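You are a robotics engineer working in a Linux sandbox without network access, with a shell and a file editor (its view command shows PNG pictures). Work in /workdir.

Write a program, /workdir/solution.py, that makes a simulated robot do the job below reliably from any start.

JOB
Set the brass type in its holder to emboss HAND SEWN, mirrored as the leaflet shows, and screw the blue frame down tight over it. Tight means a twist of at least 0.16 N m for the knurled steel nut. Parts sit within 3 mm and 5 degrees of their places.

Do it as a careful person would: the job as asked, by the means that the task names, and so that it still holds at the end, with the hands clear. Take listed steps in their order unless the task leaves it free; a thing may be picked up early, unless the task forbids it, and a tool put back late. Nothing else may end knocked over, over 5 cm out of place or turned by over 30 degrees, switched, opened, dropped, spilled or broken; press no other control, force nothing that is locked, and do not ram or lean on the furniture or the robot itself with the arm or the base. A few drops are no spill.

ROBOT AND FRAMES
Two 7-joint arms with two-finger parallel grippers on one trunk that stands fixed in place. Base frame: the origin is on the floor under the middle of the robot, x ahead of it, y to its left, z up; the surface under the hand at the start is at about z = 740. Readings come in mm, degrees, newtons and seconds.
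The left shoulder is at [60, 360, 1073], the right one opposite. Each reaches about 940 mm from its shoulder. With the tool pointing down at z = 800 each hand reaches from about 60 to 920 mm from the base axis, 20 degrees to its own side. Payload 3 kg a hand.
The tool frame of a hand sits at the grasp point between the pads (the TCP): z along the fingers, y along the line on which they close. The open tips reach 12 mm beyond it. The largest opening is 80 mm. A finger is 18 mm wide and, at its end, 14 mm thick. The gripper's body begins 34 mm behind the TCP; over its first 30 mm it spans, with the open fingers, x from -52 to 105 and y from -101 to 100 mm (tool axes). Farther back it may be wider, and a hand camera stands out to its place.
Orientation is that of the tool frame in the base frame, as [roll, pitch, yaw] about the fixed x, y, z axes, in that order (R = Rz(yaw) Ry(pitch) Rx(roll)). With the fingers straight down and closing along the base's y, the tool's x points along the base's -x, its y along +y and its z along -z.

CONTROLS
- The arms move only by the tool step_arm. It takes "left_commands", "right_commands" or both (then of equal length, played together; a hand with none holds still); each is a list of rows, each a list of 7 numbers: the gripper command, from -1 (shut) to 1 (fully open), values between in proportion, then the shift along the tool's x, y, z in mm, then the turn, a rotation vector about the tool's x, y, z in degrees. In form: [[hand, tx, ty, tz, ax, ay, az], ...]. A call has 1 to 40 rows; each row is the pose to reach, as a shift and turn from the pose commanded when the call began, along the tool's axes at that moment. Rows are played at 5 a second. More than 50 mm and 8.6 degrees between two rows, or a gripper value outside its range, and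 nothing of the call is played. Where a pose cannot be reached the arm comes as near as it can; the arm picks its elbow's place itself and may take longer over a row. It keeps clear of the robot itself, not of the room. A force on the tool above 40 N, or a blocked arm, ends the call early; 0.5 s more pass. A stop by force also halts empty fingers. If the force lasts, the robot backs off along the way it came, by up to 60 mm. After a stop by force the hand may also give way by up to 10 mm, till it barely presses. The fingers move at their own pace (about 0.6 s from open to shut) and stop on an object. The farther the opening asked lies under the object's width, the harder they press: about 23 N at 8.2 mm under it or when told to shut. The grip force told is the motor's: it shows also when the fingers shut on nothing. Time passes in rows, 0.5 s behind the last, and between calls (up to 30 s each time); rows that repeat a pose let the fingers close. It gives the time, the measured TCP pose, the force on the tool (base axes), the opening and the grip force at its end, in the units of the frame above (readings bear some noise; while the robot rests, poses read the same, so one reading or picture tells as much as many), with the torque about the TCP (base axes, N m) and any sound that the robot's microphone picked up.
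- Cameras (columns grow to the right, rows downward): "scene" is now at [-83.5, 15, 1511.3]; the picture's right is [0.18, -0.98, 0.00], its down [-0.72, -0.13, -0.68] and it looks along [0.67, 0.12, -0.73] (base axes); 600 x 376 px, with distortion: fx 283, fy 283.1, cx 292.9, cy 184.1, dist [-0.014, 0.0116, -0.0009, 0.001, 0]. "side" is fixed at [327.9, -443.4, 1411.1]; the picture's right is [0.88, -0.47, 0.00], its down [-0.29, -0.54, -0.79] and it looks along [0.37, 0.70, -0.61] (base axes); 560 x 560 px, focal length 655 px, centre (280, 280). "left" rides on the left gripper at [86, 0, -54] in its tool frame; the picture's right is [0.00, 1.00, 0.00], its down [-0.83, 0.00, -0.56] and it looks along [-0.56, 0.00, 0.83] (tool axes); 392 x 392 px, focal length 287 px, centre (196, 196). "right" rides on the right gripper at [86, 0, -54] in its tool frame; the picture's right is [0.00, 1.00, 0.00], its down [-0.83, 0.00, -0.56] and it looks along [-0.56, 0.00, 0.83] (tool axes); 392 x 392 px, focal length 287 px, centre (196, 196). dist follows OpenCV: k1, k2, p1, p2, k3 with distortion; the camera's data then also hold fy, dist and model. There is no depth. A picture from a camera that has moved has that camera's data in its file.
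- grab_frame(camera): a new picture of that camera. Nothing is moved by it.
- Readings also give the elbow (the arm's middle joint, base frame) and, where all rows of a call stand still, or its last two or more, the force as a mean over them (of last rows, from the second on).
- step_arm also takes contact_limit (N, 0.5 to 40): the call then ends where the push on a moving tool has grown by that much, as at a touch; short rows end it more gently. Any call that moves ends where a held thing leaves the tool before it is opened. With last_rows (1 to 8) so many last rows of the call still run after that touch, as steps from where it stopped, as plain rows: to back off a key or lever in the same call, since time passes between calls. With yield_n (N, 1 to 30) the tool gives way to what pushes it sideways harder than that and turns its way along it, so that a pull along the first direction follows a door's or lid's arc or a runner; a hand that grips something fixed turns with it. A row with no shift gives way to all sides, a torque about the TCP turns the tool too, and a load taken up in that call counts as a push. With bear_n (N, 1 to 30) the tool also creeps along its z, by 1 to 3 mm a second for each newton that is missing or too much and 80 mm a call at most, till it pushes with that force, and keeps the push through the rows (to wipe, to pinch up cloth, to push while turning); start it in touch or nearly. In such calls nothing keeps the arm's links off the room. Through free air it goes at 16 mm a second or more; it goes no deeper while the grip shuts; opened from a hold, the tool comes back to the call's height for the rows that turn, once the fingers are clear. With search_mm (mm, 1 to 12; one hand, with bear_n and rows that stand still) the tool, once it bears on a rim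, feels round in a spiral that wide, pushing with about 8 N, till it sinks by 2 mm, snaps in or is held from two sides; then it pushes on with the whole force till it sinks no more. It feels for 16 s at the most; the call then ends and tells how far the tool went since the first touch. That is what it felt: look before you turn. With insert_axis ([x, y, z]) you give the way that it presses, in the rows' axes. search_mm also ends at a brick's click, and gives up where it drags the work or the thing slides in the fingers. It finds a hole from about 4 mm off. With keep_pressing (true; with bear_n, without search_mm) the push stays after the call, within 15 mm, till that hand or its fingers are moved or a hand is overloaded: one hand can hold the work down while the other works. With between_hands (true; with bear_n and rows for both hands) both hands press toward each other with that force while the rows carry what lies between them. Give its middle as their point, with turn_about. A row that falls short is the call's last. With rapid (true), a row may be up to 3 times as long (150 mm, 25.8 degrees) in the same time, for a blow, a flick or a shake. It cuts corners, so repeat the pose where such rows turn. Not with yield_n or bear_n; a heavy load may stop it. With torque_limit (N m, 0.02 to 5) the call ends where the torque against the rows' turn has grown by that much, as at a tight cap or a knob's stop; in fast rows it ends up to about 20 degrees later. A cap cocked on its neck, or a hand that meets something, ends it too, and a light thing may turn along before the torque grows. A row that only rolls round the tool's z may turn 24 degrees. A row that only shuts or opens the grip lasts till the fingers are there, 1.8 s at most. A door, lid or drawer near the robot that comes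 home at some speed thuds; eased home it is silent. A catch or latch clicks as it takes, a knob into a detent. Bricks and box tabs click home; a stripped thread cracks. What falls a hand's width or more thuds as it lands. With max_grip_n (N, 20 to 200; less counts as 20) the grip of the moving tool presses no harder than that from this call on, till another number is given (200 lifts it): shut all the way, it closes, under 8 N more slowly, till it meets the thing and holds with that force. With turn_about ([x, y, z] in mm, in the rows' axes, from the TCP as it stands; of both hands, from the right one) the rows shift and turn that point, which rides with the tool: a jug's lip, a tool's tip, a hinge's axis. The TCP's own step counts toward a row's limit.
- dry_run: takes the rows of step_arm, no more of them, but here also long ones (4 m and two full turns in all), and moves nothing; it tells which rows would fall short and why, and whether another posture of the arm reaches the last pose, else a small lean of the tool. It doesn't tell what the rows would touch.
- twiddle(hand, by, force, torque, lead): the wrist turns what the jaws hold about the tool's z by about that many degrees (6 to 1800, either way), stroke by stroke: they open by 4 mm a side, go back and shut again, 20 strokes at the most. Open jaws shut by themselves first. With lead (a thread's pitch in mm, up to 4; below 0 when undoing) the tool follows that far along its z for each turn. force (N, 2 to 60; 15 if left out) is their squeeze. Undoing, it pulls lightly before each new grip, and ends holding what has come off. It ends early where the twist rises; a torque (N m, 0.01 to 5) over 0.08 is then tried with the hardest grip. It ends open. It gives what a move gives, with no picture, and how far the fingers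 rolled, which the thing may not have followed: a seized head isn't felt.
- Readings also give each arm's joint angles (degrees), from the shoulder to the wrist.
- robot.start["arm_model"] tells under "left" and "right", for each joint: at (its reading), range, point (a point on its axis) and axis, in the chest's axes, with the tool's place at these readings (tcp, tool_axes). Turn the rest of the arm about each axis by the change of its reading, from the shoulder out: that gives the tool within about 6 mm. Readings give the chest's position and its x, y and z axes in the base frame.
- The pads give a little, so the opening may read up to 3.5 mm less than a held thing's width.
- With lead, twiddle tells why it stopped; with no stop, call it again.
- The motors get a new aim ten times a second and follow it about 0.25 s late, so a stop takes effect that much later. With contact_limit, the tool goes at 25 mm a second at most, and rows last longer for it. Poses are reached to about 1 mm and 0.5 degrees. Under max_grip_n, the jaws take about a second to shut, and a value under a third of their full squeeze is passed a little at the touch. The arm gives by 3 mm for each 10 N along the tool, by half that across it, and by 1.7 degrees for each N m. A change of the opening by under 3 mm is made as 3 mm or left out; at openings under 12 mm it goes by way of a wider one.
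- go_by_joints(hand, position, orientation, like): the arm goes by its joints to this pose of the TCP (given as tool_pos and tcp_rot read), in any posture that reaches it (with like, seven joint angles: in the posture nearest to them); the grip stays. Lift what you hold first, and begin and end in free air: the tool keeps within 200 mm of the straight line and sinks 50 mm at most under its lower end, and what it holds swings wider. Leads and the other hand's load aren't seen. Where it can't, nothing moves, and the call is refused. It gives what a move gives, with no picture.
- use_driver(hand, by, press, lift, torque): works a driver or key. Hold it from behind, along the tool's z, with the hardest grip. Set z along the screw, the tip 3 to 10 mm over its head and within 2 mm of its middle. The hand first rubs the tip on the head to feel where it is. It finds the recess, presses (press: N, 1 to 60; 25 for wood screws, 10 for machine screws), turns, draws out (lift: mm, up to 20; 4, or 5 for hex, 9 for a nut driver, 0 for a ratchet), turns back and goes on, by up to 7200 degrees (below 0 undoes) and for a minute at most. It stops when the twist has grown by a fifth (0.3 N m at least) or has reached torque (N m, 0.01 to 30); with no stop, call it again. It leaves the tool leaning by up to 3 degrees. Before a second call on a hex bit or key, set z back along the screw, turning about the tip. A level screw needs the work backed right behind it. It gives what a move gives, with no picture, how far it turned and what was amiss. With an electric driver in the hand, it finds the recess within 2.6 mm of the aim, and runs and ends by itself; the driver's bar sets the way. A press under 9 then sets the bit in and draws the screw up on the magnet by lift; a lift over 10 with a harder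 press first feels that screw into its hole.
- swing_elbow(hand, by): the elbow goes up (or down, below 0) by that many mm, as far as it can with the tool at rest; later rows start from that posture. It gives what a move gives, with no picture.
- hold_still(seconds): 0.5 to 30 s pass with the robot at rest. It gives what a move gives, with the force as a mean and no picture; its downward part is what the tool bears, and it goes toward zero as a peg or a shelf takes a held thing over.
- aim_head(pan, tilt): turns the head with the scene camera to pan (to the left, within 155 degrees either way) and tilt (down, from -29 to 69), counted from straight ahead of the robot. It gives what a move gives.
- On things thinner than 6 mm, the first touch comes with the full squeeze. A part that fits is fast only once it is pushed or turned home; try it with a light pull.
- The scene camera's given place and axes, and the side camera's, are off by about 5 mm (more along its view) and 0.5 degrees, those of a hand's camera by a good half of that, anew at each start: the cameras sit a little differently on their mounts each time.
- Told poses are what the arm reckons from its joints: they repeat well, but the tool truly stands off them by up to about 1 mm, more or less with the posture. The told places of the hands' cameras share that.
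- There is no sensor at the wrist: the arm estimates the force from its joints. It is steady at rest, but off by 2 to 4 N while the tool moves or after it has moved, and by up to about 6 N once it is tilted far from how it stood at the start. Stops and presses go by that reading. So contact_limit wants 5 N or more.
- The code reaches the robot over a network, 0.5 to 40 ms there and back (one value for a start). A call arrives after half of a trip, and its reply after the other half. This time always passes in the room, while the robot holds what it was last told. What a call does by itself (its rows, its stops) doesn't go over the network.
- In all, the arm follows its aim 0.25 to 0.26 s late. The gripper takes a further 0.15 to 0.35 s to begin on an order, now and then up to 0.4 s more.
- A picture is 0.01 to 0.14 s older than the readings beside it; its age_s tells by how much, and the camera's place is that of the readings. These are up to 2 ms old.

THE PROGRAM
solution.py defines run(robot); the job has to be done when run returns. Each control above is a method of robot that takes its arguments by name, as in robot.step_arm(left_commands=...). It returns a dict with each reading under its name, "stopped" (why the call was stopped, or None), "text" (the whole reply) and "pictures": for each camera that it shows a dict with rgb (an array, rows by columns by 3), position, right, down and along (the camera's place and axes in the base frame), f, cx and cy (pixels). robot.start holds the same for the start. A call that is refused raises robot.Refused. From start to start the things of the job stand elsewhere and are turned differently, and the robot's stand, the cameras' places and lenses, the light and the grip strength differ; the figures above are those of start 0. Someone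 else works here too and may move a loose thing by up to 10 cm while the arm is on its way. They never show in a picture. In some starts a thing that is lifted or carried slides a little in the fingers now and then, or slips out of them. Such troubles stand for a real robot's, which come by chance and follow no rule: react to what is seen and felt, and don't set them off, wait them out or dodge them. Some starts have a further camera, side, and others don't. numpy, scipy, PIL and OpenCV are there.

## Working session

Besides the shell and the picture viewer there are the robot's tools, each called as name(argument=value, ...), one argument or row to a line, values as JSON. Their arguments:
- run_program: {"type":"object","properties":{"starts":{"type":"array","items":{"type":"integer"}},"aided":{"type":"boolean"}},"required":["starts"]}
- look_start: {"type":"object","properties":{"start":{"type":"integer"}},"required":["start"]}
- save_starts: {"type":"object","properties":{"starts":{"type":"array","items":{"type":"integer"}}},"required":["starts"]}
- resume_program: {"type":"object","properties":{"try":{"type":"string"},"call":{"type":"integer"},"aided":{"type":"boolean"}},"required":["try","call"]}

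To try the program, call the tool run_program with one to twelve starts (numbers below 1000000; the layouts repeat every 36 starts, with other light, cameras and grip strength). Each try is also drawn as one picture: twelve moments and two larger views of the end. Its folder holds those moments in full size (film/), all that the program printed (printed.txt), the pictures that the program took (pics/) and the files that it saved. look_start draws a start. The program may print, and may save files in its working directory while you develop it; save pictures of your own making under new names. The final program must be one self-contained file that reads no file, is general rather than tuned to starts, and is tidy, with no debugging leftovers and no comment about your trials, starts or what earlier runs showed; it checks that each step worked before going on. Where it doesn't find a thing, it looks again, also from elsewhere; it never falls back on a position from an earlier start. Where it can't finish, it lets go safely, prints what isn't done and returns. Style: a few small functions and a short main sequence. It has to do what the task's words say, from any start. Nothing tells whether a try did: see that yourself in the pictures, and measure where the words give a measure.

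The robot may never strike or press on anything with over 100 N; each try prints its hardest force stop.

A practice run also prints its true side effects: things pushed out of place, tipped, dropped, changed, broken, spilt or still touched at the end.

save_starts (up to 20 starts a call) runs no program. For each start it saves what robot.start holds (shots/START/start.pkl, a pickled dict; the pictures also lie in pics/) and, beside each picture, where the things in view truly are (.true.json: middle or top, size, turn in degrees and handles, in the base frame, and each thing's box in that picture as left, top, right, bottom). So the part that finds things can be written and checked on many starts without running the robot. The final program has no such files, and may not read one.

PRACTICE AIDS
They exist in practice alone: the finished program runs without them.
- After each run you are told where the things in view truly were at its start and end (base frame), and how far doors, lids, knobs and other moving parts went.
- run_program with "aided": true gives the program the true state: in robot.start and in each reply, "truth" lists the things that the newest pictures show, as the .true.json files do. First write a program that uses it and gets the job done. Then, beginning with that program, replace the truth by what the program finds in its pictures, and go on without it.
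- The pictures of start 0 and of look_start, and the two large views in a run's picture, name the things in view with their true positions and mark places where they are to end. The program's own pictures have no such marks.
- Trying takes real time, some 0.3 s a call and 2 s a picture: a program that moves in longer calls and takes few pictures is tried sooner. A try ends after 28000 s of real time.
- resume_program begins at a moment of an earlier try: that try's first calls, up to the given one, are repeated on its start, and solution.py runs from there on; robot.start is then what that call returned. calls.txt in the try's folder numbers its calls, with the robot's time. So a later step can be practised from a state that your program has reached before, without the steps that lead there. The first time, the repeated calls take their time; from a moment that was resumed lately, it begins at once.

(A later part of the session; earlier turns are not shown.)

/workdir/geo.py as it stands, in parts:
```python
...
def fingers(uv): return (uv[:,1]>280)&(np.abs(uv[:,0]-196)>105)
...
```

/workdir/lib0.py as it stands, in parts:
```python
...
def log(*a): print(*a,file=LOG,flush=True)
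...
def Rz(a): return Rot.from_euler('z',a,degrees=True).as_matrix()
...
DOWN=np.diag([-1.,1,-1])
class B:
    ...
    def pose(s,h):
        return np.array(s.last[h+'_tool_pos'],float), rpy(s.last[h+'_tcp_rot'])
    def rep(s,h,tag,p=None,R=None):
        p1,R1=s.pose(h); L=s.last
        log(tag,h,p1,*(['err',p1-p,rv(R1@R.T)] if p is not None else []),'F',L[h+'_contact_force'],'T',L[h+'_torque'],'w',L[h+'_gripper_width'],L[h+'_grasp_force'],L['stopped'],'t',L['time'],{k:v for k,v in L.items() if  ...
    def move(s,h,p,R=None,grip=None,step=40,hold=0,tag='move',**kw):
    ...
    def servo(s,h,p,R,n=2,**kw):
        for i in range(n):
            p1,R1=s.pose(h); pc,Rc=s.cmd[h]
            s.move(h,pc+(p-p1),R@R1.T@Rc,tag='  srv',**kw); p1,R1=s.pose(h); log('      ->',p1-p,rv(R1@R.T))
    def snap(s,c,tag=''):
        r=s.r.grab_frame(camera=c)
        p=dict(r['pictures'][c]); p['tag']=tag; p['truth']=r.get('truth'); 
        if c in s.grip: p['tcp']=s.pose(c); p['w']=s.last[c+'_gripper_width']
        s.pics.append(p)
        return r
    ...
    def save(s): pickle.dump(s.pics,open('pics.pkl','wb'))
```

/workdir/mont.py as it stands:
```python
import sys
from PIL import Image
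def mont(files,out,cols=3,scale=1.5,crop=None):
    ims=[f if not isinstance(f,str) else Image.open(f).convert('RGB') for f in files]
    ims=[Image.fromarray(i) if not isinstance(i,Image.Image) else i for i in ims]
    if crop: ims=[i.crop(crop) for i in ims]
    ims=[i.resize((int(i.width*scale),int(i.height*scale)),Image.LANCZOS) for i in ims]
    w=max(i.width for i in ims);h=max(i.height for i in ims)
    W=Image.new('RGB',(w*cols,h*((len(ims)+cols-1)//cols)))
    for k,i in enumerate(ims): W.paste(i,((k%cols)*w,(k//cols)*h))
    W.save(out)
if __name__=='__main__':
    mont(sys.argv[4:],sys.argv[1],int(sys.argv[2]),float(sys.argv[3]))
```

View /workdir/v/a.png

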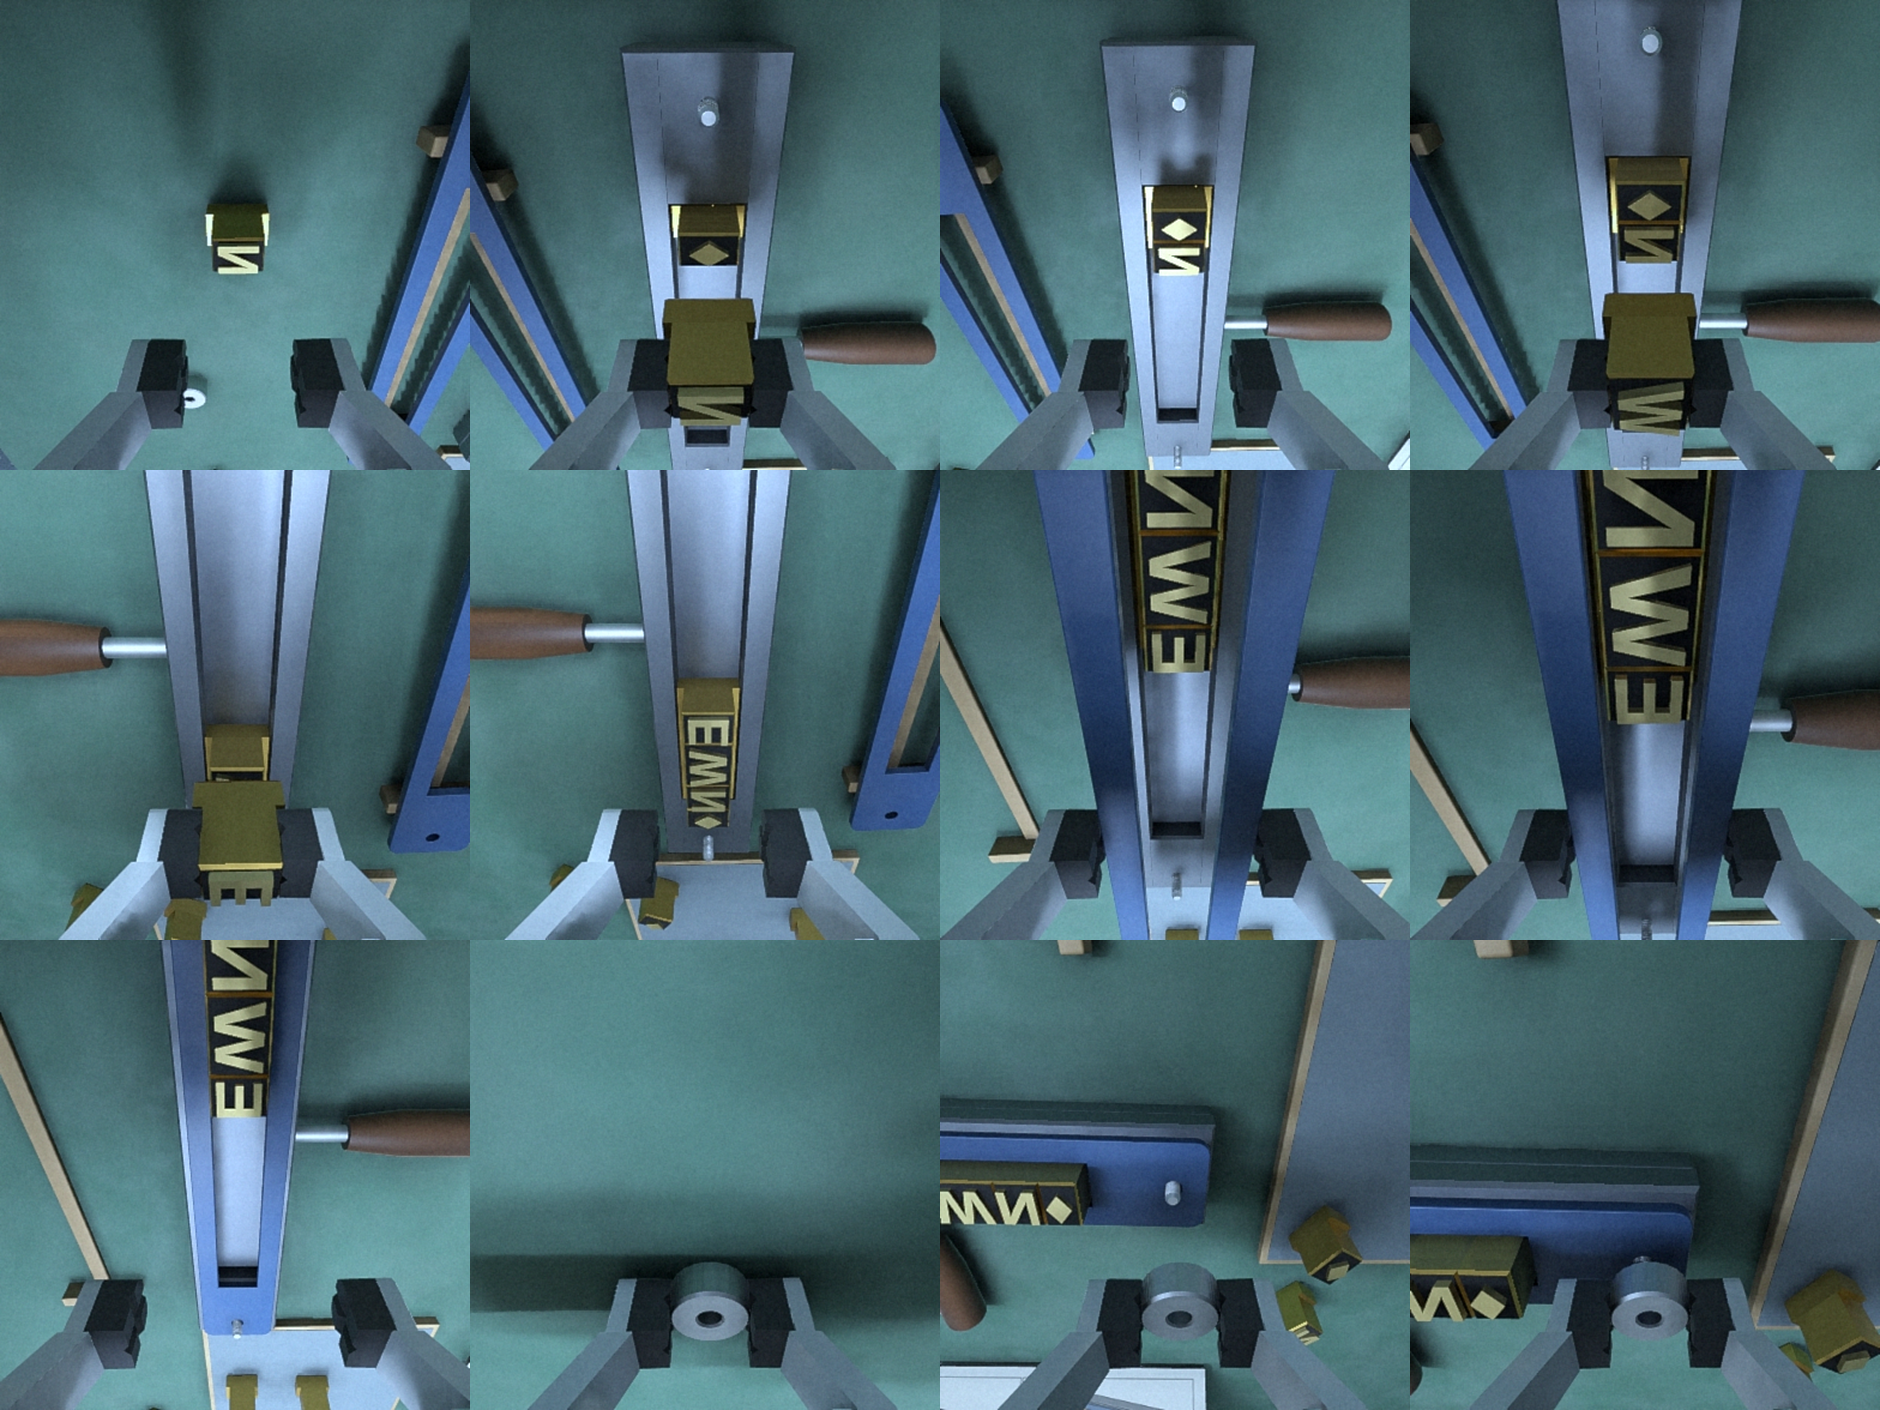

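```bash
cd /workdir; tail -22 runs/006_start0/calls.txt | cut -c1-120; cat lib0.py > solution.py; cat >> solution.py <<'E'
def run(robot):
    b=B(robot); h='left'; b.grip[h]=-1
    H=np.array([718.8,249.1,740]); RH=Rz(-92)
    def tr():
        r=b.snap(h); log('    ',[(t['name'][:9],t['centre'],t['yaw'],t['tilt']) for t in r['truth'] if t['centre'][2]>757 and 'nut' in t['name'] or 'holder' in t['name']])
    def call(tag,rows,**kw):
        b.last=robot.step_arm(left_commands=rows,**kw); b.rep(h,tag); b.cmd[h]=b.pose(h)
    q=H+RH@[-128.5,0,37+14]
    for d in ((0,0),(1,0),(-1,0),(0,1),(0,-1),(.5,-.5)):
        b.move(h,q+[*d,4],DOWN,hold=3); b.servo(h,q+[*d,4],DOWN,1,hold=2); b.move(h,q+[*d,-5],step=1,contact_limit=6,tag=f'down{d}')
    b.move(h,q+[1.5,1.5,2],DOWN,hold=3)
    call('search',[[-1,0,0,0,0,0,0]]*10,bear_n=10,search_mm=3); log(b.last['text'].split('\n')[-3:]); tr()
    call('back',[[-1,0,0,0,0,0,-20*k] for k in range(1,6)],bear_n=6); tr()
    call('turn',[[-1,0,0,0,0,0,15*k] for k in range(1,12)],bear_n=6,torque_limit=.15); tr()
    call('turn',[[-1,0,0,0,0,0,15*k] for k in range(1,12)],bear_n=6,torque_limit=.15); tr()
    call('pull',[[-1,0,0,-.5*k,0,0,0] for k in range(1,7)]+[[-1,0,0,-3,0,0,0]]*3); tr()
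    call('unpull',[[-1,0,0,1.5,0,0,0]]*3)
    for k in range(4):
        b.last=robot.twiddle(hand=h,by=1440,force=15,torque=0.22,lead=0.8); b.rep(h,'twiddle'); tr()
        if b.last['stopped']: break
    log(b.last['text'])
    b.cmd[h]=b.pose(h); b.move(h,b.cmd[h][0]+[0,0,60],grip=0,hold=2); tr()
    b.save()
E
```

```text
135 192.9 s step_arm
136 194.4 s step_arm
137 194.4 s grab_frame
138 195.5 s step_arm
139 198.3 s step_arm
140 198.3 s grab_frame
141 199.4 s step_arm
142 199.4 s grab_frame
143 204.1 s step_arm
144 204.1 s grab_frame
145 236.0 s twiddle
146 236.0 s grab_frame
147 255.6 s twiddle
148 255.6 s grab_frame
149 257.6 s twiddle
150 257.7 s grab_frame
151 259.7 s twiddle
152 259.7 s grab_frame
153 261.7 s twiddle
154 261.7 s grab_frame
155 263.3 s step_arm
156 263.3 s grab_frame
```

resume_program(
  try="runs/006_start0",
  call=141,
  aided=true,
)

```text
start 0: the program ran to its end; ended at 407 s after 38 calls; force stops 1, the hardest at 40 N; side effects: none; picture: runs/007_start0/film.png
truly, at the start (base frame, mm): type holder middle [766.0, 247.0, 758.0], turned -92.0 degrees; diamond type block middle [763.0, 452.0, 764.0], turned -122.0 degrees; letter n type block middle [832.0, 452.0, 756.0], turned -133.0 degrees; letter w type block middle [539.0, 481.0, 756.0], turned -140.0 degrees; letter e type block middle [497.0, 26.0, 756.0], turned 153.0 degrees; letter s type block middle [737.0, 690.0, 756.0], turned 121.0 degrees; blank space block middle [726.0, 576.0, 761.0], turned 12.0 degrees; letter d type block middle [696.0, -132.0, 756.0], turned 131.0 degrees; letter n type block middle [516.0, 305.0, 756.0], turned -90.0 degrees; letter a type block middle [621.0, -79.0, 756.0], turned 137.0 degrees; letter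 h type block middle [561.0, 563.0, 756.0], turned 79.0 degrees; diamond type block middle [556.0, 261.0, 756.0], turned -153.0 degrees; blue clamp frame middle [619.0, 236.0, 756.0], turned -88.0 degrees; knurled steel nut middle [785.0, -80.0, 751.0], turned -150.0 degrees; knurled steel nut middle [486.0, 171.0, 745.0], turned -50.0 degrees; letter m type block middle [715.0, 5.0, 764.0], turned -91.0 degrees
truly, at the end (base frame, mm): type holder middle [768.0, 247.0, 758.0], turned -93.0 degrees; diamond type block middle [763.0, 452.0, 764.0], turned -122.0 degrees; letter n type block middle [832.0, 452.0, 756.0], turned -133.0 degrees; letter w type block middle [723.0, 298.0, 768.0], turned -93.0 degrees; letter e type block middle [722.0, 278.0, 768.0], turned -93.0 degrees; letter s type block middle [737.0, 690.0, 756.0], turned 121.0 degrees; blank space block middle [726.0, 576.0, 761.0], turned 12.0 degrees; letter d type block middle [696.0, -132.0, 756.0], turned 131.0 degrees; letter n type block middle [724.0, 319.0, 768.0], turned -93.0 degrees; letter a type block middle [621.0, -79.0, 756.0], turned 137.0 degrees; letter h type block middle [561.0, 563.0, 756.0], turned 79.0 degrees; diamond type block middle [725.0, 334.0, 768.0], turned 87.0 degrees; blue clamp frame middle [721.0, 249.0, 765.0], turned -93.0 degrees; knurled steel nut middle [785.0, -80.0, 751.0], turned -150.0 degrees; knurled steel nut middle [726.0, 377.0, 773.0], turned -41.0 degrees; type board middle [705.0, 505.0, 744.0], turned -90.0 degrees
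```

```bash
cd /workdir; d=$(ls -d runs/*|tail -1); grep -v "^right_\|^left_\|^chest\|^head\|^move\|srv\|->" $d/log.txt | sed 's/the force on the tool changed.*got//; s/ type block//g' | cut -c1-420
```

```text
down(0, 0) left [723.7 377.2 787.9] err [ 0.42 -0.32  1.9 ] [ 0.2  0.3 -0. ] F [-0.8, -2.5, 0.6] T [0.18, 0.05, 0.05] w 21.1 23.1 None t 204.2 
down(1, 0) left [723.8 377.5 789.9] err [-0.48 -0.02  3.9 ] [0.1 0.  0. ] F [-2.2, -1.8, -0.7] T [-0.01, -0.08, -0.03] w 20.7 23.0 stopped in row 8 (left hand):  t 208.8 
down(-1, 0) left [722.6 377.3 788. ] err [ 0.32 -0.22  2.  ] [ 0.1  0.  -0. ] F [-1.0, -2.0, 0.3] T [-0.05, -0.13, -0.12] w 20.7 22.9 stopped in row 9 (left hand):  t 213.5 
down(0, 1) left [723.3 377.9 790.3] err [ 0.02 -0.62  4.3 ] [ 0.1  0.  -0. ] F [0.9, -0.3, -0.4] T [-0.09, 0.16, 0.01] w 20.7 22.9 stopped in row 9 (left hand):  t 218.4 
down(0, -1) left [722.4 377.4 788.3] err [-0.88  0.88  2.3 ] [-0.1  0.2  0. ] F [-0.5, -1.3, -2.1] T [0.03, -0.07, -0.03] w 20.7 23.6 stopped in row 8 (left hand):  t 223.1 
down(0.5, -0.5) left [723.7 377.  790.6] err [-0.08 -0.02  4.6 ] [-0.1 -0.2  0. ] F [-0.2, -0.4, -0.6] T [-0.04, -0.1, 0.0] w 20.7 22.1 stopped in row 8 (left hand):  t 227.6 
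search left [723.6 377.4 787.5] F [0.9, -0.4, 0.3] T [-0.03, 0.08, -0.16] w 20.7 22.4 stopped in row 10 (left hand): it sank and bears again, or is held from two sides; the commanded pose is now the measured one t 236.2 {'the left tool went since the first touch': [-2.0, -1.9, -3.8]}
['chest axes: [[1.0, 0.0, 0.0], [0.0, 1.0, 0.0], [0.0, 0.0, 1.0]]', 'head pan, tilt: [10.6, 47.2]', 'stopped in row 10 (left hand): it sank and bears again, or is held from two sides; the commanded pose is now the measured one']
     [('type hold', [766.0, 248.0, 758.0], -92.0, 0), ('knurled s', [722.0, 378.0, 779.0], -36.0, 0)]
back left [722.3 378.5 784.4] F [-7.1, 0.6, 5.4] T [0.1, -0.03, -0.08] w 21.4 23.5 None t 237.9 
     [('type hold', [766.0, 248.0, 758.0], -92.0, 0), ('knurled s', [722.0, 378.0, 779.0], -34.0, 0)]
turn left [723.2 376.3 783.7] F [-5.6, -2.5, 4.5] T [0.16, -0.12, -0.04] w 21.1 23.0 None t 241.9 
     [('type hold', [766.0, 248.0, 758.0], -92.0, 0), ('knurled s', [722.0, 378.0, 779.0], 160.0, 0)]
turn left [722.8 377.2 783.3] F [-3.4, 0.0, 5.5] T [0.12, 0.03, -0.08] w 20.7 23.1 None t 245.4 
     [('type hold', [766.0, 248.0, 758.0], -92.0, 0), ('knurled s', [722.0, 378.0, 779.0], -13.0, 0)]
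pull left [722.9 377.2 783.3] F [-1.3, -0.4, -1.4] T [0.1, 0.03, -0.05] w 20.7 23.4 None t 247.8 
     [('type hold', [766.0, 248.0, 758.0], -92.0, 0), ('knurled s', [722.0, 377.0, 779.0], -13.0, 0)]
unpull left [722.9 377.2 783.3] F [-2.3, -0.4, 0.7] T [0.1, 0.05, -0.05] w 20.7 23.3 None t 248.9 
twiddle left [722.1 377.2 781.7] F [0.7, -0.8, -0.1] T [-0.2, -0.07, -0.08] w 32.8 0.1 None t 308.1 {'fingers rolled': 890.0, 'strokes': 6}
     [('type hold', [766.0, 248.0, 758.0], -92.0, 0), ('knurled s', [722.0, 377.0, 776.0], 176.0, 0)]
twiddle left [721.  377.4 780.8] F [0.4, -1.5, -0.6] T [0.01, 0.06, -0.12] w 32.8 0.1 None t 369.0 {'fingers rolled': 900.0, 'strokes': 6}
     [('type hold', [765.0, 248.0, 758.0], -92.0, 0), ('knurled s', [722.0, 377.0, 774.0], -5.0, 0)]
twiddle left [721.3 377.9 793.7] F [-0.1, -1.1, -0.1] T [-0.08, -0.06, -0.11] w 79.6 0.1 the force on the tool passed its limit at 40 N (the readings are from after the stop); the commanded pose is now the measured one t 405.5 {'stops so far': '1, the hardest at 40 N', 'fingers rolled': 31.0, 'strokes': 1}
     [('type hold', [768.0, 247.0, 758.0], -93.0, 0), ('knurled s', [726.0, 377.0, 773.0], -41.0, 0)]
time: 405.5
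stops so far: 1, the hardest at 40 N
stopped: the force on the tool passed its limit at 40 N (the readings are from after the stop); the commanded pose is now the measured one
fingers rolled: 31.0
strokes: 1
     [('type hold', [768.0, 247.0, 758.0], -93.0, 0), ('knurled s', [726.0, 377.0, 773.0], -41.0, 0)]
```

```bash
cd /workdir
ls runs/007_start0/film; python3 -c "
from PIL import Image
im=Image.open('runs/007_start0/film.png'); print(im.size); im.thumbnail((1500,1500)); im.save('v/a.png')"
```

```text
00_0s.png
01_19s.png
02_43s.png
03_62s.png
04_83s.png
05_102s.png
06_131s.png
07_154s.png
08_184s.png
09_218s.png
10_308s.png
11_407s.png
(1280, 1000)
```

View /workdir/v/a.png

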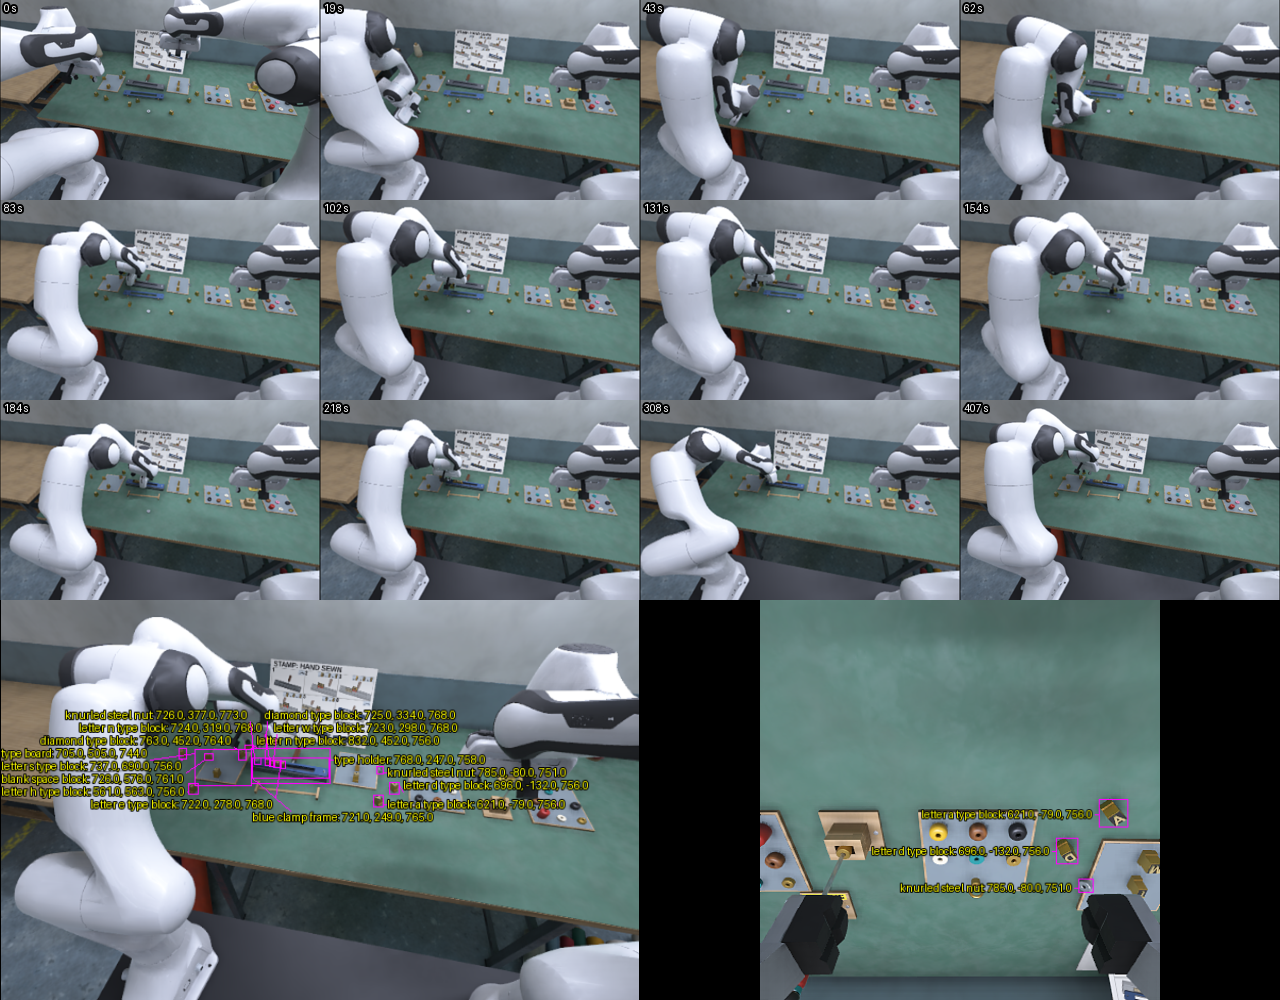

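```bash
cd /workdir; cat lib0.py > solution.py; cat >> solution.py <<'E'
def run(robot):
    b=B(robot); h='left'; b.grip[h]=-1
    H=np.array([718.8,249.1,740]); RH=Rz(-92)
    def tr():
        r=b.snap(h); log('    ',[(t['centre'],t['yaw']) for t in r['truth'] if t['centre'][2]>757 and 'nut' in t['name'] or 'holder' in t['name']])
    def call(tag,rows,**kw):
        b.last=robot.step_arm(left_commands=rows,**kw); b.rep(h,tag+' yaw %.1f j7 %.1f'%(b.last['left_tcp_rot'][2],b.last['left_joint angles'][6])); b.cmd[h]=b.pose(h)
    q=H+RH@[-128.5,0,37+14]; q[0]-=.4
    b.move(h,q+[0,0,4],Rz(60)@DOWN,hold=3); b.servo(h,q+[0,0,4],Rz(60)@DOWN,1,hold=2); b.move(h,q+[0,0,-5],step=1,contact_limit=6,tag='down'); tr()
    call('turn',[[-1,0,0,.06*k,0,0,20*k] for k in range(1,10)],bear_n=4,torque_limit=.2); tr()
    z=b.pose(h)[0][2]; o=28/40-1
    b.grip[h]=o; b.move(h,b.cmd[h][0],hold=2)
    for k in range(16):
        b.move(h,[q[0],q[1],z],Rz(-120)@DOWN if k==0 else None)
        if k==0: A=180
        call('back',[[o,0,0,0,0,0,-A*j/8] for j in range(1,9)]+[[o,0,0,0,0,0,-A]]*2)
        b.move(h,[q[0],q[1],z],Rz(60)@DOWN,hold=1,tag='fix')
        call('shut',[[-1,0,0,0,0,0,0]]*2)
        call('turn',[[-1,0,0,.5*j/9,0,0,20*j] for j in range(1,10)],torque_limit=.2); st=b.last['stopped']; tr()
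        z-=.5
        if st: break
        call('open',[[o,0,0,0,0,0,0]]*2)
    b.last=robot.hold_still(seconds=1); b.rep(h,'hold')
    call('open',[[o,0,0,0,0,0,0]]*2); tr()
    b.move(h,[q[0],q[1],z],Rz(60)@DOWN,hold=1,tag='fix')
    call('shut',[[-1,0,0,0,0,0,0]]*2)
    for k in range(8):
        call('more',[[-1,0,0,0,0,0,j] for j in (1,2,3,4,4,4)]); tr()
    call('more',[[-1,0,0,0,0,0,3*j] for j in range(1,20)],torque_limit=.3); tr()
    call('more',[[-1,0,0,0,0,0,3*j] for j in range(1,20)]); tr()
    log(b.last['text'])
    call('open',[[o,0,0,0,0,0,0]]*2); tr()
    b.move(h,b.cmd[h][0]+[0,0,60],hold=2); tr()
    b.save()
E
```

```text
(no output)
```

resume_program(
  try="runs/006_start0",
  call=141,
  aided=true,
)

```text
start 0: the program ran to its end; ended at 261 s after 49 calls; force stops 0; side effects: none; picture: runs/008_start0/film.png
truly, at the start (base frame, mm): type holder middle [766.0, 247.0, 758.0], turned -92.0 degrees; diamond type block middle [763.0, 452.0, 764.0], turned -122.0 degrees; letter n type block middle [832.0, 452.0, 756.0], turned -133.0 degrees; letter w type block middle [539.0, 481.0, 756.0], turned -140.0 degrees; letter e type block middle [497.0, 26.0, 756.0], turned 153.0 degrees; letter s type block middle [737.0, 690.0, 756.0], turned 121.0 degrees; blank space block middle [726.0, 576.0, 761.0], turned 12.0 degrees; letter d type block middle [696.0, -132.0, 756.0], turned 131.0 degrees; letter n type block middle [516.0, 305.0, 756.0], turned -90.0 degrees; letter a type block middle [621.0, -79.0, 756.0], turned 137.0 degrees; letter h type block middle [561.0, 563.0, 756.0], turned 79.0 degrees; diamond type block middle [556.0, 261.0, 756.0], turned -153.0 degrees; blue clamp frame middle [619.0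, 236.0, 756.0], turned -88.0 degrees; knurled steel nut middle [785.0, -80.0, 751.0], turned -150.0 degrees; knurled steel nut middle [486.0, 171.0, 745.0], turned -50.0 degrees; letter m type block middle [715.0, 5.0, 764.0], turned -91.0 degrees
truly, at the end (base frame, mm): type holder middle [766.0, 247.0, 758.0], turned -92.0 degrees; diamond type block middle [763.0, 452.0, 764.0], turned -122.0 degrees; letter w type block middle [720.0, 298.0, 768.0], turned -92.0 degrees; letter e type block middle [719.0, 278.0, 768.0], turned -92.0 degrees; letter s type block middle [737.0, 690.0, 756.0], turned 121.0 degrees; blank space block middle [726.0, 576.0, 761.0], turned 12.0 degrees; letter d type block middle [696.0, -132.0, 756.0], turned 131.0 degrees; letter n type block middle [721.0, 319.0, 768.0], turned -92.0 degrees; letter a type block middle [621.0, -79.0, 756.0], turned 137.0 degrees; letter h type block middle [561.0, 563.0, 756.0], turned 79.0 degrees; diamond type block middle [721.0, 334.0, 768.0], turned 88.0 degrees; blue clamp frame middle [719.0, 249.0, 765.0], turned -92.0 degrees; knurled steel nut middle [785.0, -80.0, 751.0], turned -150.0 degrees; knurled steel nut middle [722.0, 377.0, 778.0], turned 131.0 degrees; type board middle [705.0, 505.0, 744.0], turned -90.0 degrees; letter b type block middle [645.0, 505.0, 764.0], turned -90.0 degrees
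```

```bash
cd /workdir; d=$(ls -d runs/*|tail -1); grep -v "^right_\|^left_\|^chest\|^head\|^move\|srv\|->\|^back\|^fix\|^open\|^shut" $d/log.txt | sed 's/the force on the tool changed.*got//; s/ type block//g' | cut -c1-220 | paste - - | cut -c1-260
```

```text
down left [722.6 377.7 787.8] err [-0.28  0.18  1.8 ] [0.2  0.35 0.2 ] F [-0.4, -1.8, -0.1] T [0.04, -0.09, 0.03] w 21.1 22.5 stopped in row 9 (left hand):  t 205.6 	     [([766.0, 247.0, 758.0], -92.0), ([722.0, 377.0, 779.0], 9.0)]
turn yaw 59.8 j7 -109.6 left [721.7 376.1 787.3] F [-4.6, -1.7, 4.0] T [-0.18, 0.13, -0.11] w 21.1 23.2 None t 208.3 	     [([766.0, 247.0, 758.0], -92.0), ([722.0, 377.0, 779.0], -170.0)]
turn yaw 59.7 j7 -108.6 left [721.9 376.3 786.6] F [-3.4, -2.5, 0.8] T [-0.08, -0.1, -0.12] w 21.1 23.1 None t 217.9 	     [([766.0, 247.0, 758.0], -92.0), ([722.0, 377.0, 778.0], 10.0)]
turn yaw 147.1 j7 -32.1 left [722.9 376.7 785.8] F [-1.2, -1.1, -0.8] T [0.07, -0.12, 0.01] w 21.1 22.9 stopped in row 6 (left hand): the torque grew by the amount asked; the commanded pose is now the measured one t 227.	     [([766.0, 247.0, 758.0], -92.0), (
hold left [722.9 376.7 785.8] F [-0.6, -1.9, -0.9] T [0.11, -0.11, 0.01] w 21.1 22.8 None t 228.6 	     [([766.0, 247.0, 758.0], -92.0), ([722.0, 377.0, 778.0], -83.0)]
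more yaw -124.1 j7 45.2 left [722.8 377.6 786.3] F [-0.1, -0.6, -0.3] T [-0.09, -0.13, -0.16] w 20.7 22.8 None t 235.9 	     [([766.0, 247.0, 758.0], -92.0), ([722.0, 377.0, 778.0], -87.0)]
more yaw -127.9 j7 41.8 left [722.9 377.6 786.3] F [0.9, 0.1, -0.7] T [-0.15, -0.21, -0.09] w 20.7 22.6 None t 237.7 	     [([766.0, 247.0, 758.0], -92.0), ([722.0, 377.0, 778.0], -91.0)]
more yaw -132.0 j7 38.2 left [722.9 377.5 786.3] F [-0.2, -0.1, 0.7] T [-0.08, -0.16, -0.09] w 20.7 22.9 None t 239.4 	     [([766.0, 247.0, 758.0], -92.0), ([722.0, 377.0, 778.0], -95.0)]
more yaw -135.9 j7 34.9 left [722.9 377.5 786.3] F [-0.5, -0.4, -0.2] T [-0.13, -0.19, -0.06] w 20.7 22.8 None t 241.1 	     [([766.0, 247.0, 758.0], -92.0), ([722.0, 377.0, 778.0], -99.0)]
more yaw -139.8 j7 31.5 left [723.  377.5 786.3] F [0.3, -0.5, 0.2] T [-0.06, -0.08, -0.1] w 20.7 22.9 None t 242.9 	     [([766.0, 247.0, 758.0], -92.0), ([722.0, 377.0, 778.0], -103.0)]
more yaw -144.0 j7 27.8 left [723.  377.4 786.3] F [-0.6, -0.9, -0.5] T [0.0, -0.21, -0.11] w 20.7 22.7 None t 244.6 	     [([766.0, 247.0, 758.0], -92.0), ([722.0, 377.0, 778.0], -107.0)]
more yaw -148.1 j7 24.2 left [723.  377.4 786.3] F [-0.6, -1.6, -1.7] T [0.06, -0.15, -0.16] w 20.7 23.0 None t 246.4 	     [([766.0, 247.0, 758.0], -92.0), ([722.0, 377.0, 778.0], -111.0)]
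more yaw -152.2 j7 20.7 left [723.1 377.3 786.3] F [-0.1, -1.8, 0.2] T [0.07, -0.01, -0.11] w 20.7 22.8 None t 248.1 	     [([766.0, 247.0, 758.0], -92.0), ([722.0, 377.0, 778.0], -116.0)]
more yaw 150.8 j7 -28.7 left [723.  376.7 786.1] F [0.3, -4.5, 1.1] T [0.0, 0.0, 0.0] w 20.7 23.2 None t 254.1 	     [([766.0, 247.0, 758.0], -92.0), ([722.0, 377.0, 778.0], -173.0)]
more yaw 94.2 j7 -78.0 left [722.5 376.2 786.1] F [-2.7, -4.4, 0.2] T [0.03, -0.08, -0.21] w 20.7 22.6 None t 258.4 	     [([766.0, 247.0, 758.0], -92.0), ([722.0, 377.0, 778.0], 131.0)]
time: 258.4	left joints allow a turn about the tool's z of: [150.0, -230.0]
     [([766.0, 247.0, 758.0], -92.0), ([722.0, 377.0, 778.0], 131.0)]	     [([766.0, 247.0, 758.0], -92.0), ([722.0, 377.0, 778.0], 131.0)]
```

```bash
cd /workdir
cat lib0.py > solution.py; cat >> solution.py <<'E'
def run(robot):
    b=B(robot); h='left'; b.grip[h]=-1
    H=np.array([718.8,249.1,740]); RH=Rz(-92)
    def tr():
        r=b.snap(h); log('    ',[(t['centre'],t['yaw']) for t in r['truth'] if t['centre'][2]>757 and 'nut' in t['name'] or 'holder' in t['name']])
    def call(tag,rows,**kw):
        b.last=robot.step_arm(left_commands=rows,**kw); b.rep(h,tag+' yaw %.1f'%(b.last['left_tcp_rot'][2])); b.cmd[h]=b.pose(h)
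    q=H+RH@[-128.5,0,37+14]; q[0]-=.4
    b.move(h,q+[0,0,4],Rz(60)@DOWN,hold=3); b.servo(h,q+[0,0,4],Rz(60)@DOWN,1,hold=2); b.move(h,q+[0,0,-5],step=1,contact_limit=6,tag='down'); tr()
    call('turn',[[-1,0,0,.06*k,0,0,20*k] for k in range(1,10)],bear_n=4); tr()
    z=b.pose(h)[0][2]; o=28/40-1
    b.grip[h]=o; b.move(h,b.cmd[h][0],hold=2)
    def back():
        call('open',[[o,0,0,0,0,0,0]]*2)
        A=(60-(b.last['left_tcp_rot'][2]-180))%360
        call('back',[[o,0,0,0,0,0,-A*j/9] for j in range(1,10)]+[[o,0,0,0,0,0,-A]]*2)
        b.move(h,[q[0],q[1],z],Rz(60)@DOWN,hold=1,tag='fix')
        call('shut',[[-1,0,0,0,0,0,0]]*2)
    for k in range(16):
        back()
        call('turn',[[-1,0,0,.45*j/12,0,0,15*j] for j in range(1,13)],torque_limit=.35); st=b.last['stopped']; tr()
        z-=.45
        if st: break
    b.last=robot.hold_still(seconds=1); b.rep(h,'hold')
    back()
    for k in range(5):
        call('more',[[-1,0,0,0,0,0,j] for j in (1,2,3,4,4,4)]); tr()
    back()
    call('more',[[-1,0,0,0,0,0,2*j] for j in range(1,20)],torque_limit=.25); tr()
    back()
    call('more',[[-1,0,0,0,0,0,3*j] for j in range(1,30)]); tr()
    log(b.last['text'])
    call('open',[[o,0,0,0,0,0,0]]*2); tr()
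    b.move(h,b.cmd[h][0]+[0,0,60],hold=2); tr()
    b.save()
E
```

```text
(no output)
```

resume_program(
  try="runs/006_start0",
  call=141,
  aided=true,
)

```text
start 0: the program ran to its end; ended at 368 s after 110 calls; force stops 0; side effects: none; picture: runs/009_start0/film.png
truly, at the start (base frame, mm): type holder middle [766.0, 247.0, 758.0], turned -92.0 degrees; diamond type block middle [763.0, 452.0, 764.0], turned -122.0 degrees; letter n type block middle [832.0, 452.0, 756.0], turned -133.0 degrees; letter w type block middle [539.0, 481.0, 756.0], turned -140.0 degrees; letter e type block middle [497.0, 26.0, 756.0], turned 153.0 degrees; letter s type block middle [737.0, 690.0, 756.0], turned 121.0 degrees; blank space block middle [726.0, 576.0, 761.0], turned 12.0 degrees; letter d type block middle [696.0, -132.0, 756.0], turned 131.0 degrees; letter n type block middle [516.0, 305.0, 756.0], turned -90.0 degrees; letter a type block middle [621.0, -79.0, 756.0], turned 137.0 degrees; letter h type block middle [561.0, 563.0, 756.0], turned 79.0 degrees; diamond type block middle [556.0, 261.0, 756.0], turned -153.0 degrees; blue clamp frame middle [619.0, 236.0, 756.0], turned -88.0 degrees; knurled steel nut middle [785.0, -80.0, 751.0], turned -150.0 degrees; knurled steel nut middle [486.0, 171.0, 745.0], turned -50.0 degrees; letter m type block middle [715.0, 5.0, 764.0], turned -91.0 degrees
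truly, at the end (base frame, mm): type holder middle [766.0, 247.0, 758.0], turned -92.0 degrees; diamond type block middle [763.0, 452.0, 764.0], turned -122.0 degrees; letter n type block middle [832.0, 452.0, 756.0], turned -133.0 degrees; letter w type block middle [720.0, 298.0, 768.0], turned -92.0 degrees; letter e type block middle [719.0, 278.0, 768.0], turned -92.0 degrees; letter s type block middle [737.0, 690.0, 756.0], turned 121.0 degrees; blank space block middle [726.0, 576.0, 761.0], turned 12.0 degrees; letter d type block middle [696.0, -132.0, 756.0], turned 131.0 degrees; letter n type block middle [721.0, 319.0, 768.0], turned -92.0 degrees; letter a type block middle [621.0, -79.0, 756.0], turned 137.0 degrees; letter h type block middle [561.0, 563.0, 756.0], turned 79.0 degrees; diamond type block middle [721.0, 334.0, 768.0], turned 88.0 degrees; blue clamp frame middle [718.0, 249.0, 765.0], turned -92.0 degrees; knurled steel nut middle [785.0, -80.0, 751.0], turned -150.0 degrees; knurled steel nut middle [722.0, 377.0, 773.0], turned 0.0 degrees; type board middle [705.0, 505.0, 744.0], turned -90.0 degrees
```

```bash
cd /workdir; d=$(ls -d runs/*|tail -1); grep -v "^right_\|^left_\|^chest\|^head\|^move\|srv\|->\|^back\|^fix\|^open\|^shut\|^hold" $d/log.txt | sed 's/the force on the tool changed.*got//; s/; the commanded.*one//; s/(\[766.0, 247.0, 758.0\], -92.0)/H/; s/ left//' | cut -c1-220 | paste - - | cut -c1-260;  grep -i "crack\|sound" $d/log.txt
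```

```text
down [722.6 377.7 787.8] err [-0.28  0.18  1.8 ] [0.2  0.35 0.2 ] F [-0.4, -1.8, -0.1] T [0.04, -0.09, 0.03] w 21.1 22.5 stopped in row 9 (left hand):  t 205.6 	     [H, ([722.0, 377.0, 779.0], 9.0)]
turn yaw 59.8 [721.7 376.1 787.3] F [-7.6, -2.2, 4.7] T [-0.16, 0.12, -0.1] w 21.1 23.2 None t 208.4 	     [H, ([722.0, 377.0, 779.0], -170.0)]
turn yaw 59.1 [722.  376.1 786.7] F [-3.2, -4.0, -1.2] T [0.08, 0.15, -0.18] w 21.1 23.4 None t 219.4 	     [H, ([722.0, 377.0, 778.0], 9.0)]
turn yaw 59.4 [721.7 376.  785.9] F [-3.5, -2.5, 0.1] T [-0.07, 0.06, -0.01] w 21.1 23.4 None t 229.3 	     [H, ([722.0, 377.0, 778.0], -171.0)]
turn yaw 59.5 [721.9 376.7 786. ] F [-4.0, -1.7, 0.7] T [0.05, 0.07, -0.06] w 21.1 23.0 None t 238.5 	     [H, ([722.0, 377.0, 777.0], 10.0)]
turn yaw 59.7 [722.1 376.5 785.6] F [-2.7, -2.6, -0.2] T [-0.05, -0.14, -0.15] w 21.1 22.8 None t 248.6 	     [H, ([722.0, 377.0, 777.0], -170.0)]
turn yaw 59.8 [721.8 376.  785.4] F [-6.6, -2.8, 0.3] T [0.03, -0.16, -0.11] w 21.1 23.3 None t 257.8 	     [H, ([722.0, 377.0, 776.0], 9.0)]
turn yaw 59.6 [721.9 376.3 784.6] F [-2.6, -4.4, 1.0] T [0.06, 0.07, -0.1] w 21.1 23.1 None t 267.4 	     [H, ([722.0, 377.0, 776.0], -171.0)]
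turn yaw 59.3 [721.8 376.2 783.8] F [-2.4, -4.0, -0.5] T [0.05, 0.06, -0.08] w 21.1 23.2 None t 277.1 	     [H, ([722.0, 377.0, 775.0], 9.0)]
turn yaw 59.5 [721.9 376.6 783.6] F [-4.2, -3.9, -1.3] T [0.11, -0.17, 0.03] w 21.1 22.9 None t 286.3 	     [H, ([722.0, 377.0, 775.0], -171.0)]
turn yaw 59.7 [721.9 376.8 783.7] F [-2.2, -3.0, -0.8] T [0.05, -0.13, -0.14] w 21.1 23.4 None t 295.6 	     [H, ([722.0, 377.0, 774.0], 9.0)]
turn yaw 59.8 [721.7 376.4 783. ] F [-2.3, -3.9, -1.1] T [0.22, 0.05, -0.12] w 21.1 23.1 None t 304.8 	     [H, ([722.0, 377.0, 774.0], -170.0)]
turn yaw 59.5 [722.2 376.9 781.8] F [-1.1, -2.7, 0.0] T [0.19, 0.07, -0.14] w 21.1 22.4 None t 314.0 	     [H, ([722.0, 377.0, 773.0], 15.0)]
turn yaw 68.4 [722.6 378.1 782.1] F [-0.3, -0.6, 0.6] T [-0.12, -0.1, 0.11] w 20.7 23.7 stopped in row 12 (left hand): the torque grew by the amount asked t 325.0 	     [H, ([722.0, 377.0, 773.0], 0.0)]
more yaw -123.7 [722.2 377.2 781.7] F [-1.3, -0.4, 0.8] T [-0.1, -0.18, 0.1] w 21.1 23.2 None t 334.6 	     [H, ([722.0, 377.0, 773.0], 0.0)]
more yaw -127.8 [722.2 377.2 781.8] F [-2.2, -1.6, -0.1] T [0.01, 0.17, 0.05] w 21.1 22.9 None t 336.3 	     [H, ([722.0, 377.0, 773.0], 0.0)]
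more yaw -131.7 [722.4 377.4 781.8] F [0.0, -1.4, 1.6] T [0.05, -0.08, 0.09] w 21.1 22.9 None t 338.0 	     [H, ([722.0, 377.0, 773.0], 0.0)]
more yaw -135.7 [722.3 377.3 781.8] F [0.2, -2.1, 0.0] T [0.27, 0.02, -0.1] w 21.1 23.1 None t 339.8 	     [H, ([722.0, 377.0, 773.0], 0.0)]
more yaw -140.3 [722.4 377.2 781.7] F [0.5, -1.1, -0.6] T [0.12, 0.01, -0.21] w 20.7 22.9 None t 341.5 	     [H, ([722.0, 377.0, 773.0], 0.0)]
more yaw -157.6 [722.8 377.7 781.7] F [0.6, -0.9, 0.1] T [0.08, 0.11, 0.02] w 21.1 23.0 None t 352.4 	     [H, ([722.0, 377.0, 773.0], 0.0)]
more yaw 153.4 [722.7 376.9 781.3] F [0.1, -3.2, 0.6] T [0.12, -0.02, 0.0] w 21.1 22.5 None t 365.0 	     [H, ([722.0, 377.0, 773.0], 0.0)]
time: 365.0	left joints allow a turn about the tool's z of: [210.0, -170.0]
     [H, ([722.0, 377.0, 773.0], 0.0)]	     [H, ([722.0, 377.0, 773.0], 0.0)]
```

```bash
cd /workdir; d=runs/009_start0; grep  "^turn\|^open\|^shut\|^hold\|^more" $d/log.txt | sed 's/the force on the tool changed.*got//; s/; the commanded.*one//; s/ left//; s/\[7[^]]*\]//' | cut -c1-120 | tail -27; python3 -c "
import pickle
from mont import mont
P=pickle.load(open('runs/005_start0/pics.pkl','rb'))
mont([P[0]['rgb'][270:392,0:122],P[1]['rgb'][270:392,40:162],P[2]['rgb'][270:392,70:192],P[4]['rgb'][270:392,135:257]],'v/a.png',4,3.5)
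"
```

```text
open yaw 59.8  F [-0.5, -1.1, 0.2] T [-0.07, -0.08, 0.04] w 28.1 0.0 None t 287.7 
shut yaw -120.0  F [-0.7, -2.0, -0.3] T [0.17, -0.13, -0.14] w 21.1 23.0 None t 292.6 
turn yaw 59.7  F [-2.2, -3.0, -0.8] T [0.05, -0.13, -0.14] w 21.1 23.4 None t 295.6 
open yaw 60.2  F [0.6, -1.8, -0.6] T [0.09, -0.11, -0.1] w 28.1 0.0 None t 296.7 
shut yaw -119.9  F [0.0, -1.7, -0.1] T [0.11, 0.06, -0.1] w 21.1 23.3 None t 301.5 
turn yaw 59.8  F [-2.3, -3.9, -1.1] T [0.22, 0.05, -0.12] w 21.1 23.1 None t 304.8 
open yaw 60.3  F [0.5, -1.0, -1.6] T [0.04, 0.01, -0.13] w 28.1 0.1 None t 306.1 
shut yaw -120.2  F [-1.3, 1.1, 0.8] T [-0.07, 0.08, -0.08] w 21.1 22.9 None t 311.1 
turn yaw 59.5  F [-1.1, -2.7, 0.0] T [0.19, 0.07, -0.14] w 21.1 22.4 None t 314.0 
open yaw 60.0  F [-0.5, -1.4, -0.2] T [0.16, -0.09, -0.04] w 28.1 0.1 None t 315.2 
shut yaw -120.1  F [-0.5, 0.9, -0.5] T [-0.07, -0.03, -0.1] w 21.1 22.9 None t 320.2 
turn yaw 68.4  F [-0.3, -0.6, 0.6] T [-0.12, -0.1, 0.11] w 20.7 23.7 stopped in row 12 (left hand): the torque grew by t
hold  F [0.5, 0.0, 0.6] T [-0.03, 0.03, 0.01] w 20.7 22.9 None t 326.6 
open yaw 68.3  F [-0.3, -0.1, 0.7] T [-0.08, -0.1, -0.1] w 27.7 0.0 None t 327.9 
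shut yaw -119.8  F [-2.5, 0.2, 0.1] T [-0.08, -0.1, 0.09] w 21.1 23.2 None t 332.9 
more yaw -123.7  F [-1.3, -0.4, 0.8] T [-0.1, -0.18, 0.1] w 21.1 23.2 None t 334.6 
more yaw -127.8  F [-2.2, -1.6, -0.1] T [0.01, 0.17, 0.05] w 21.1 22.9 None t 336.3 
more yaw -131.7  F [0.0, -1.4, 1.6] T [0.05, -0.08, 0.09] w 21.1 22.9 None t 338.0 
more yaw -135.7  F [0.2, -2.1, 0.0] T [0.27, 0.02, -0.1] w 21.1 23.1 None t 339.8 
more yaw -140.3  F [0.5, -1.1, -0.6] T [0.12, 0.01, -0.21] w 20.7 22.9 None t 341.5 
open yaw -139.8  F [-0.1, -1.0, -1.2] T [0.07, -0.07, -0.14] w 27.7 0.0 None t 342.7 
shut yaw -119.6  F [-2.4, -1.0, 0.3] T [0.07, -0.05, -0.1] w 21.1 22.6 None t 347.6 
more yaw -157.6  F [0.6, -0.9, 0.1] T [0.08, 0.11, 0.02] w 21.1 23.0 None t 352.4 
open yaw -158.1  F [0.7, -0.4, 0.1] T [0.02, 0.11, -0.05] w 28.1 0.1 None t 353.7 
shut yaw -119.5  F [-1.6, -0.8, 0.5] T [0.06, -0.2, 0.12] w 21.1 23.1 None t 358.7 
more yaw 153.4  F [0.1, -3.2, 0.6] T [0.12, -0.02, 0.0] w 21.1 22.5 None t 365.0 
open yaw 153.4  F [-0.2, -0.2, -0.9] T [-0.08, -0.06, 0.02] w 28.1 0.0 None t 366.3 
```

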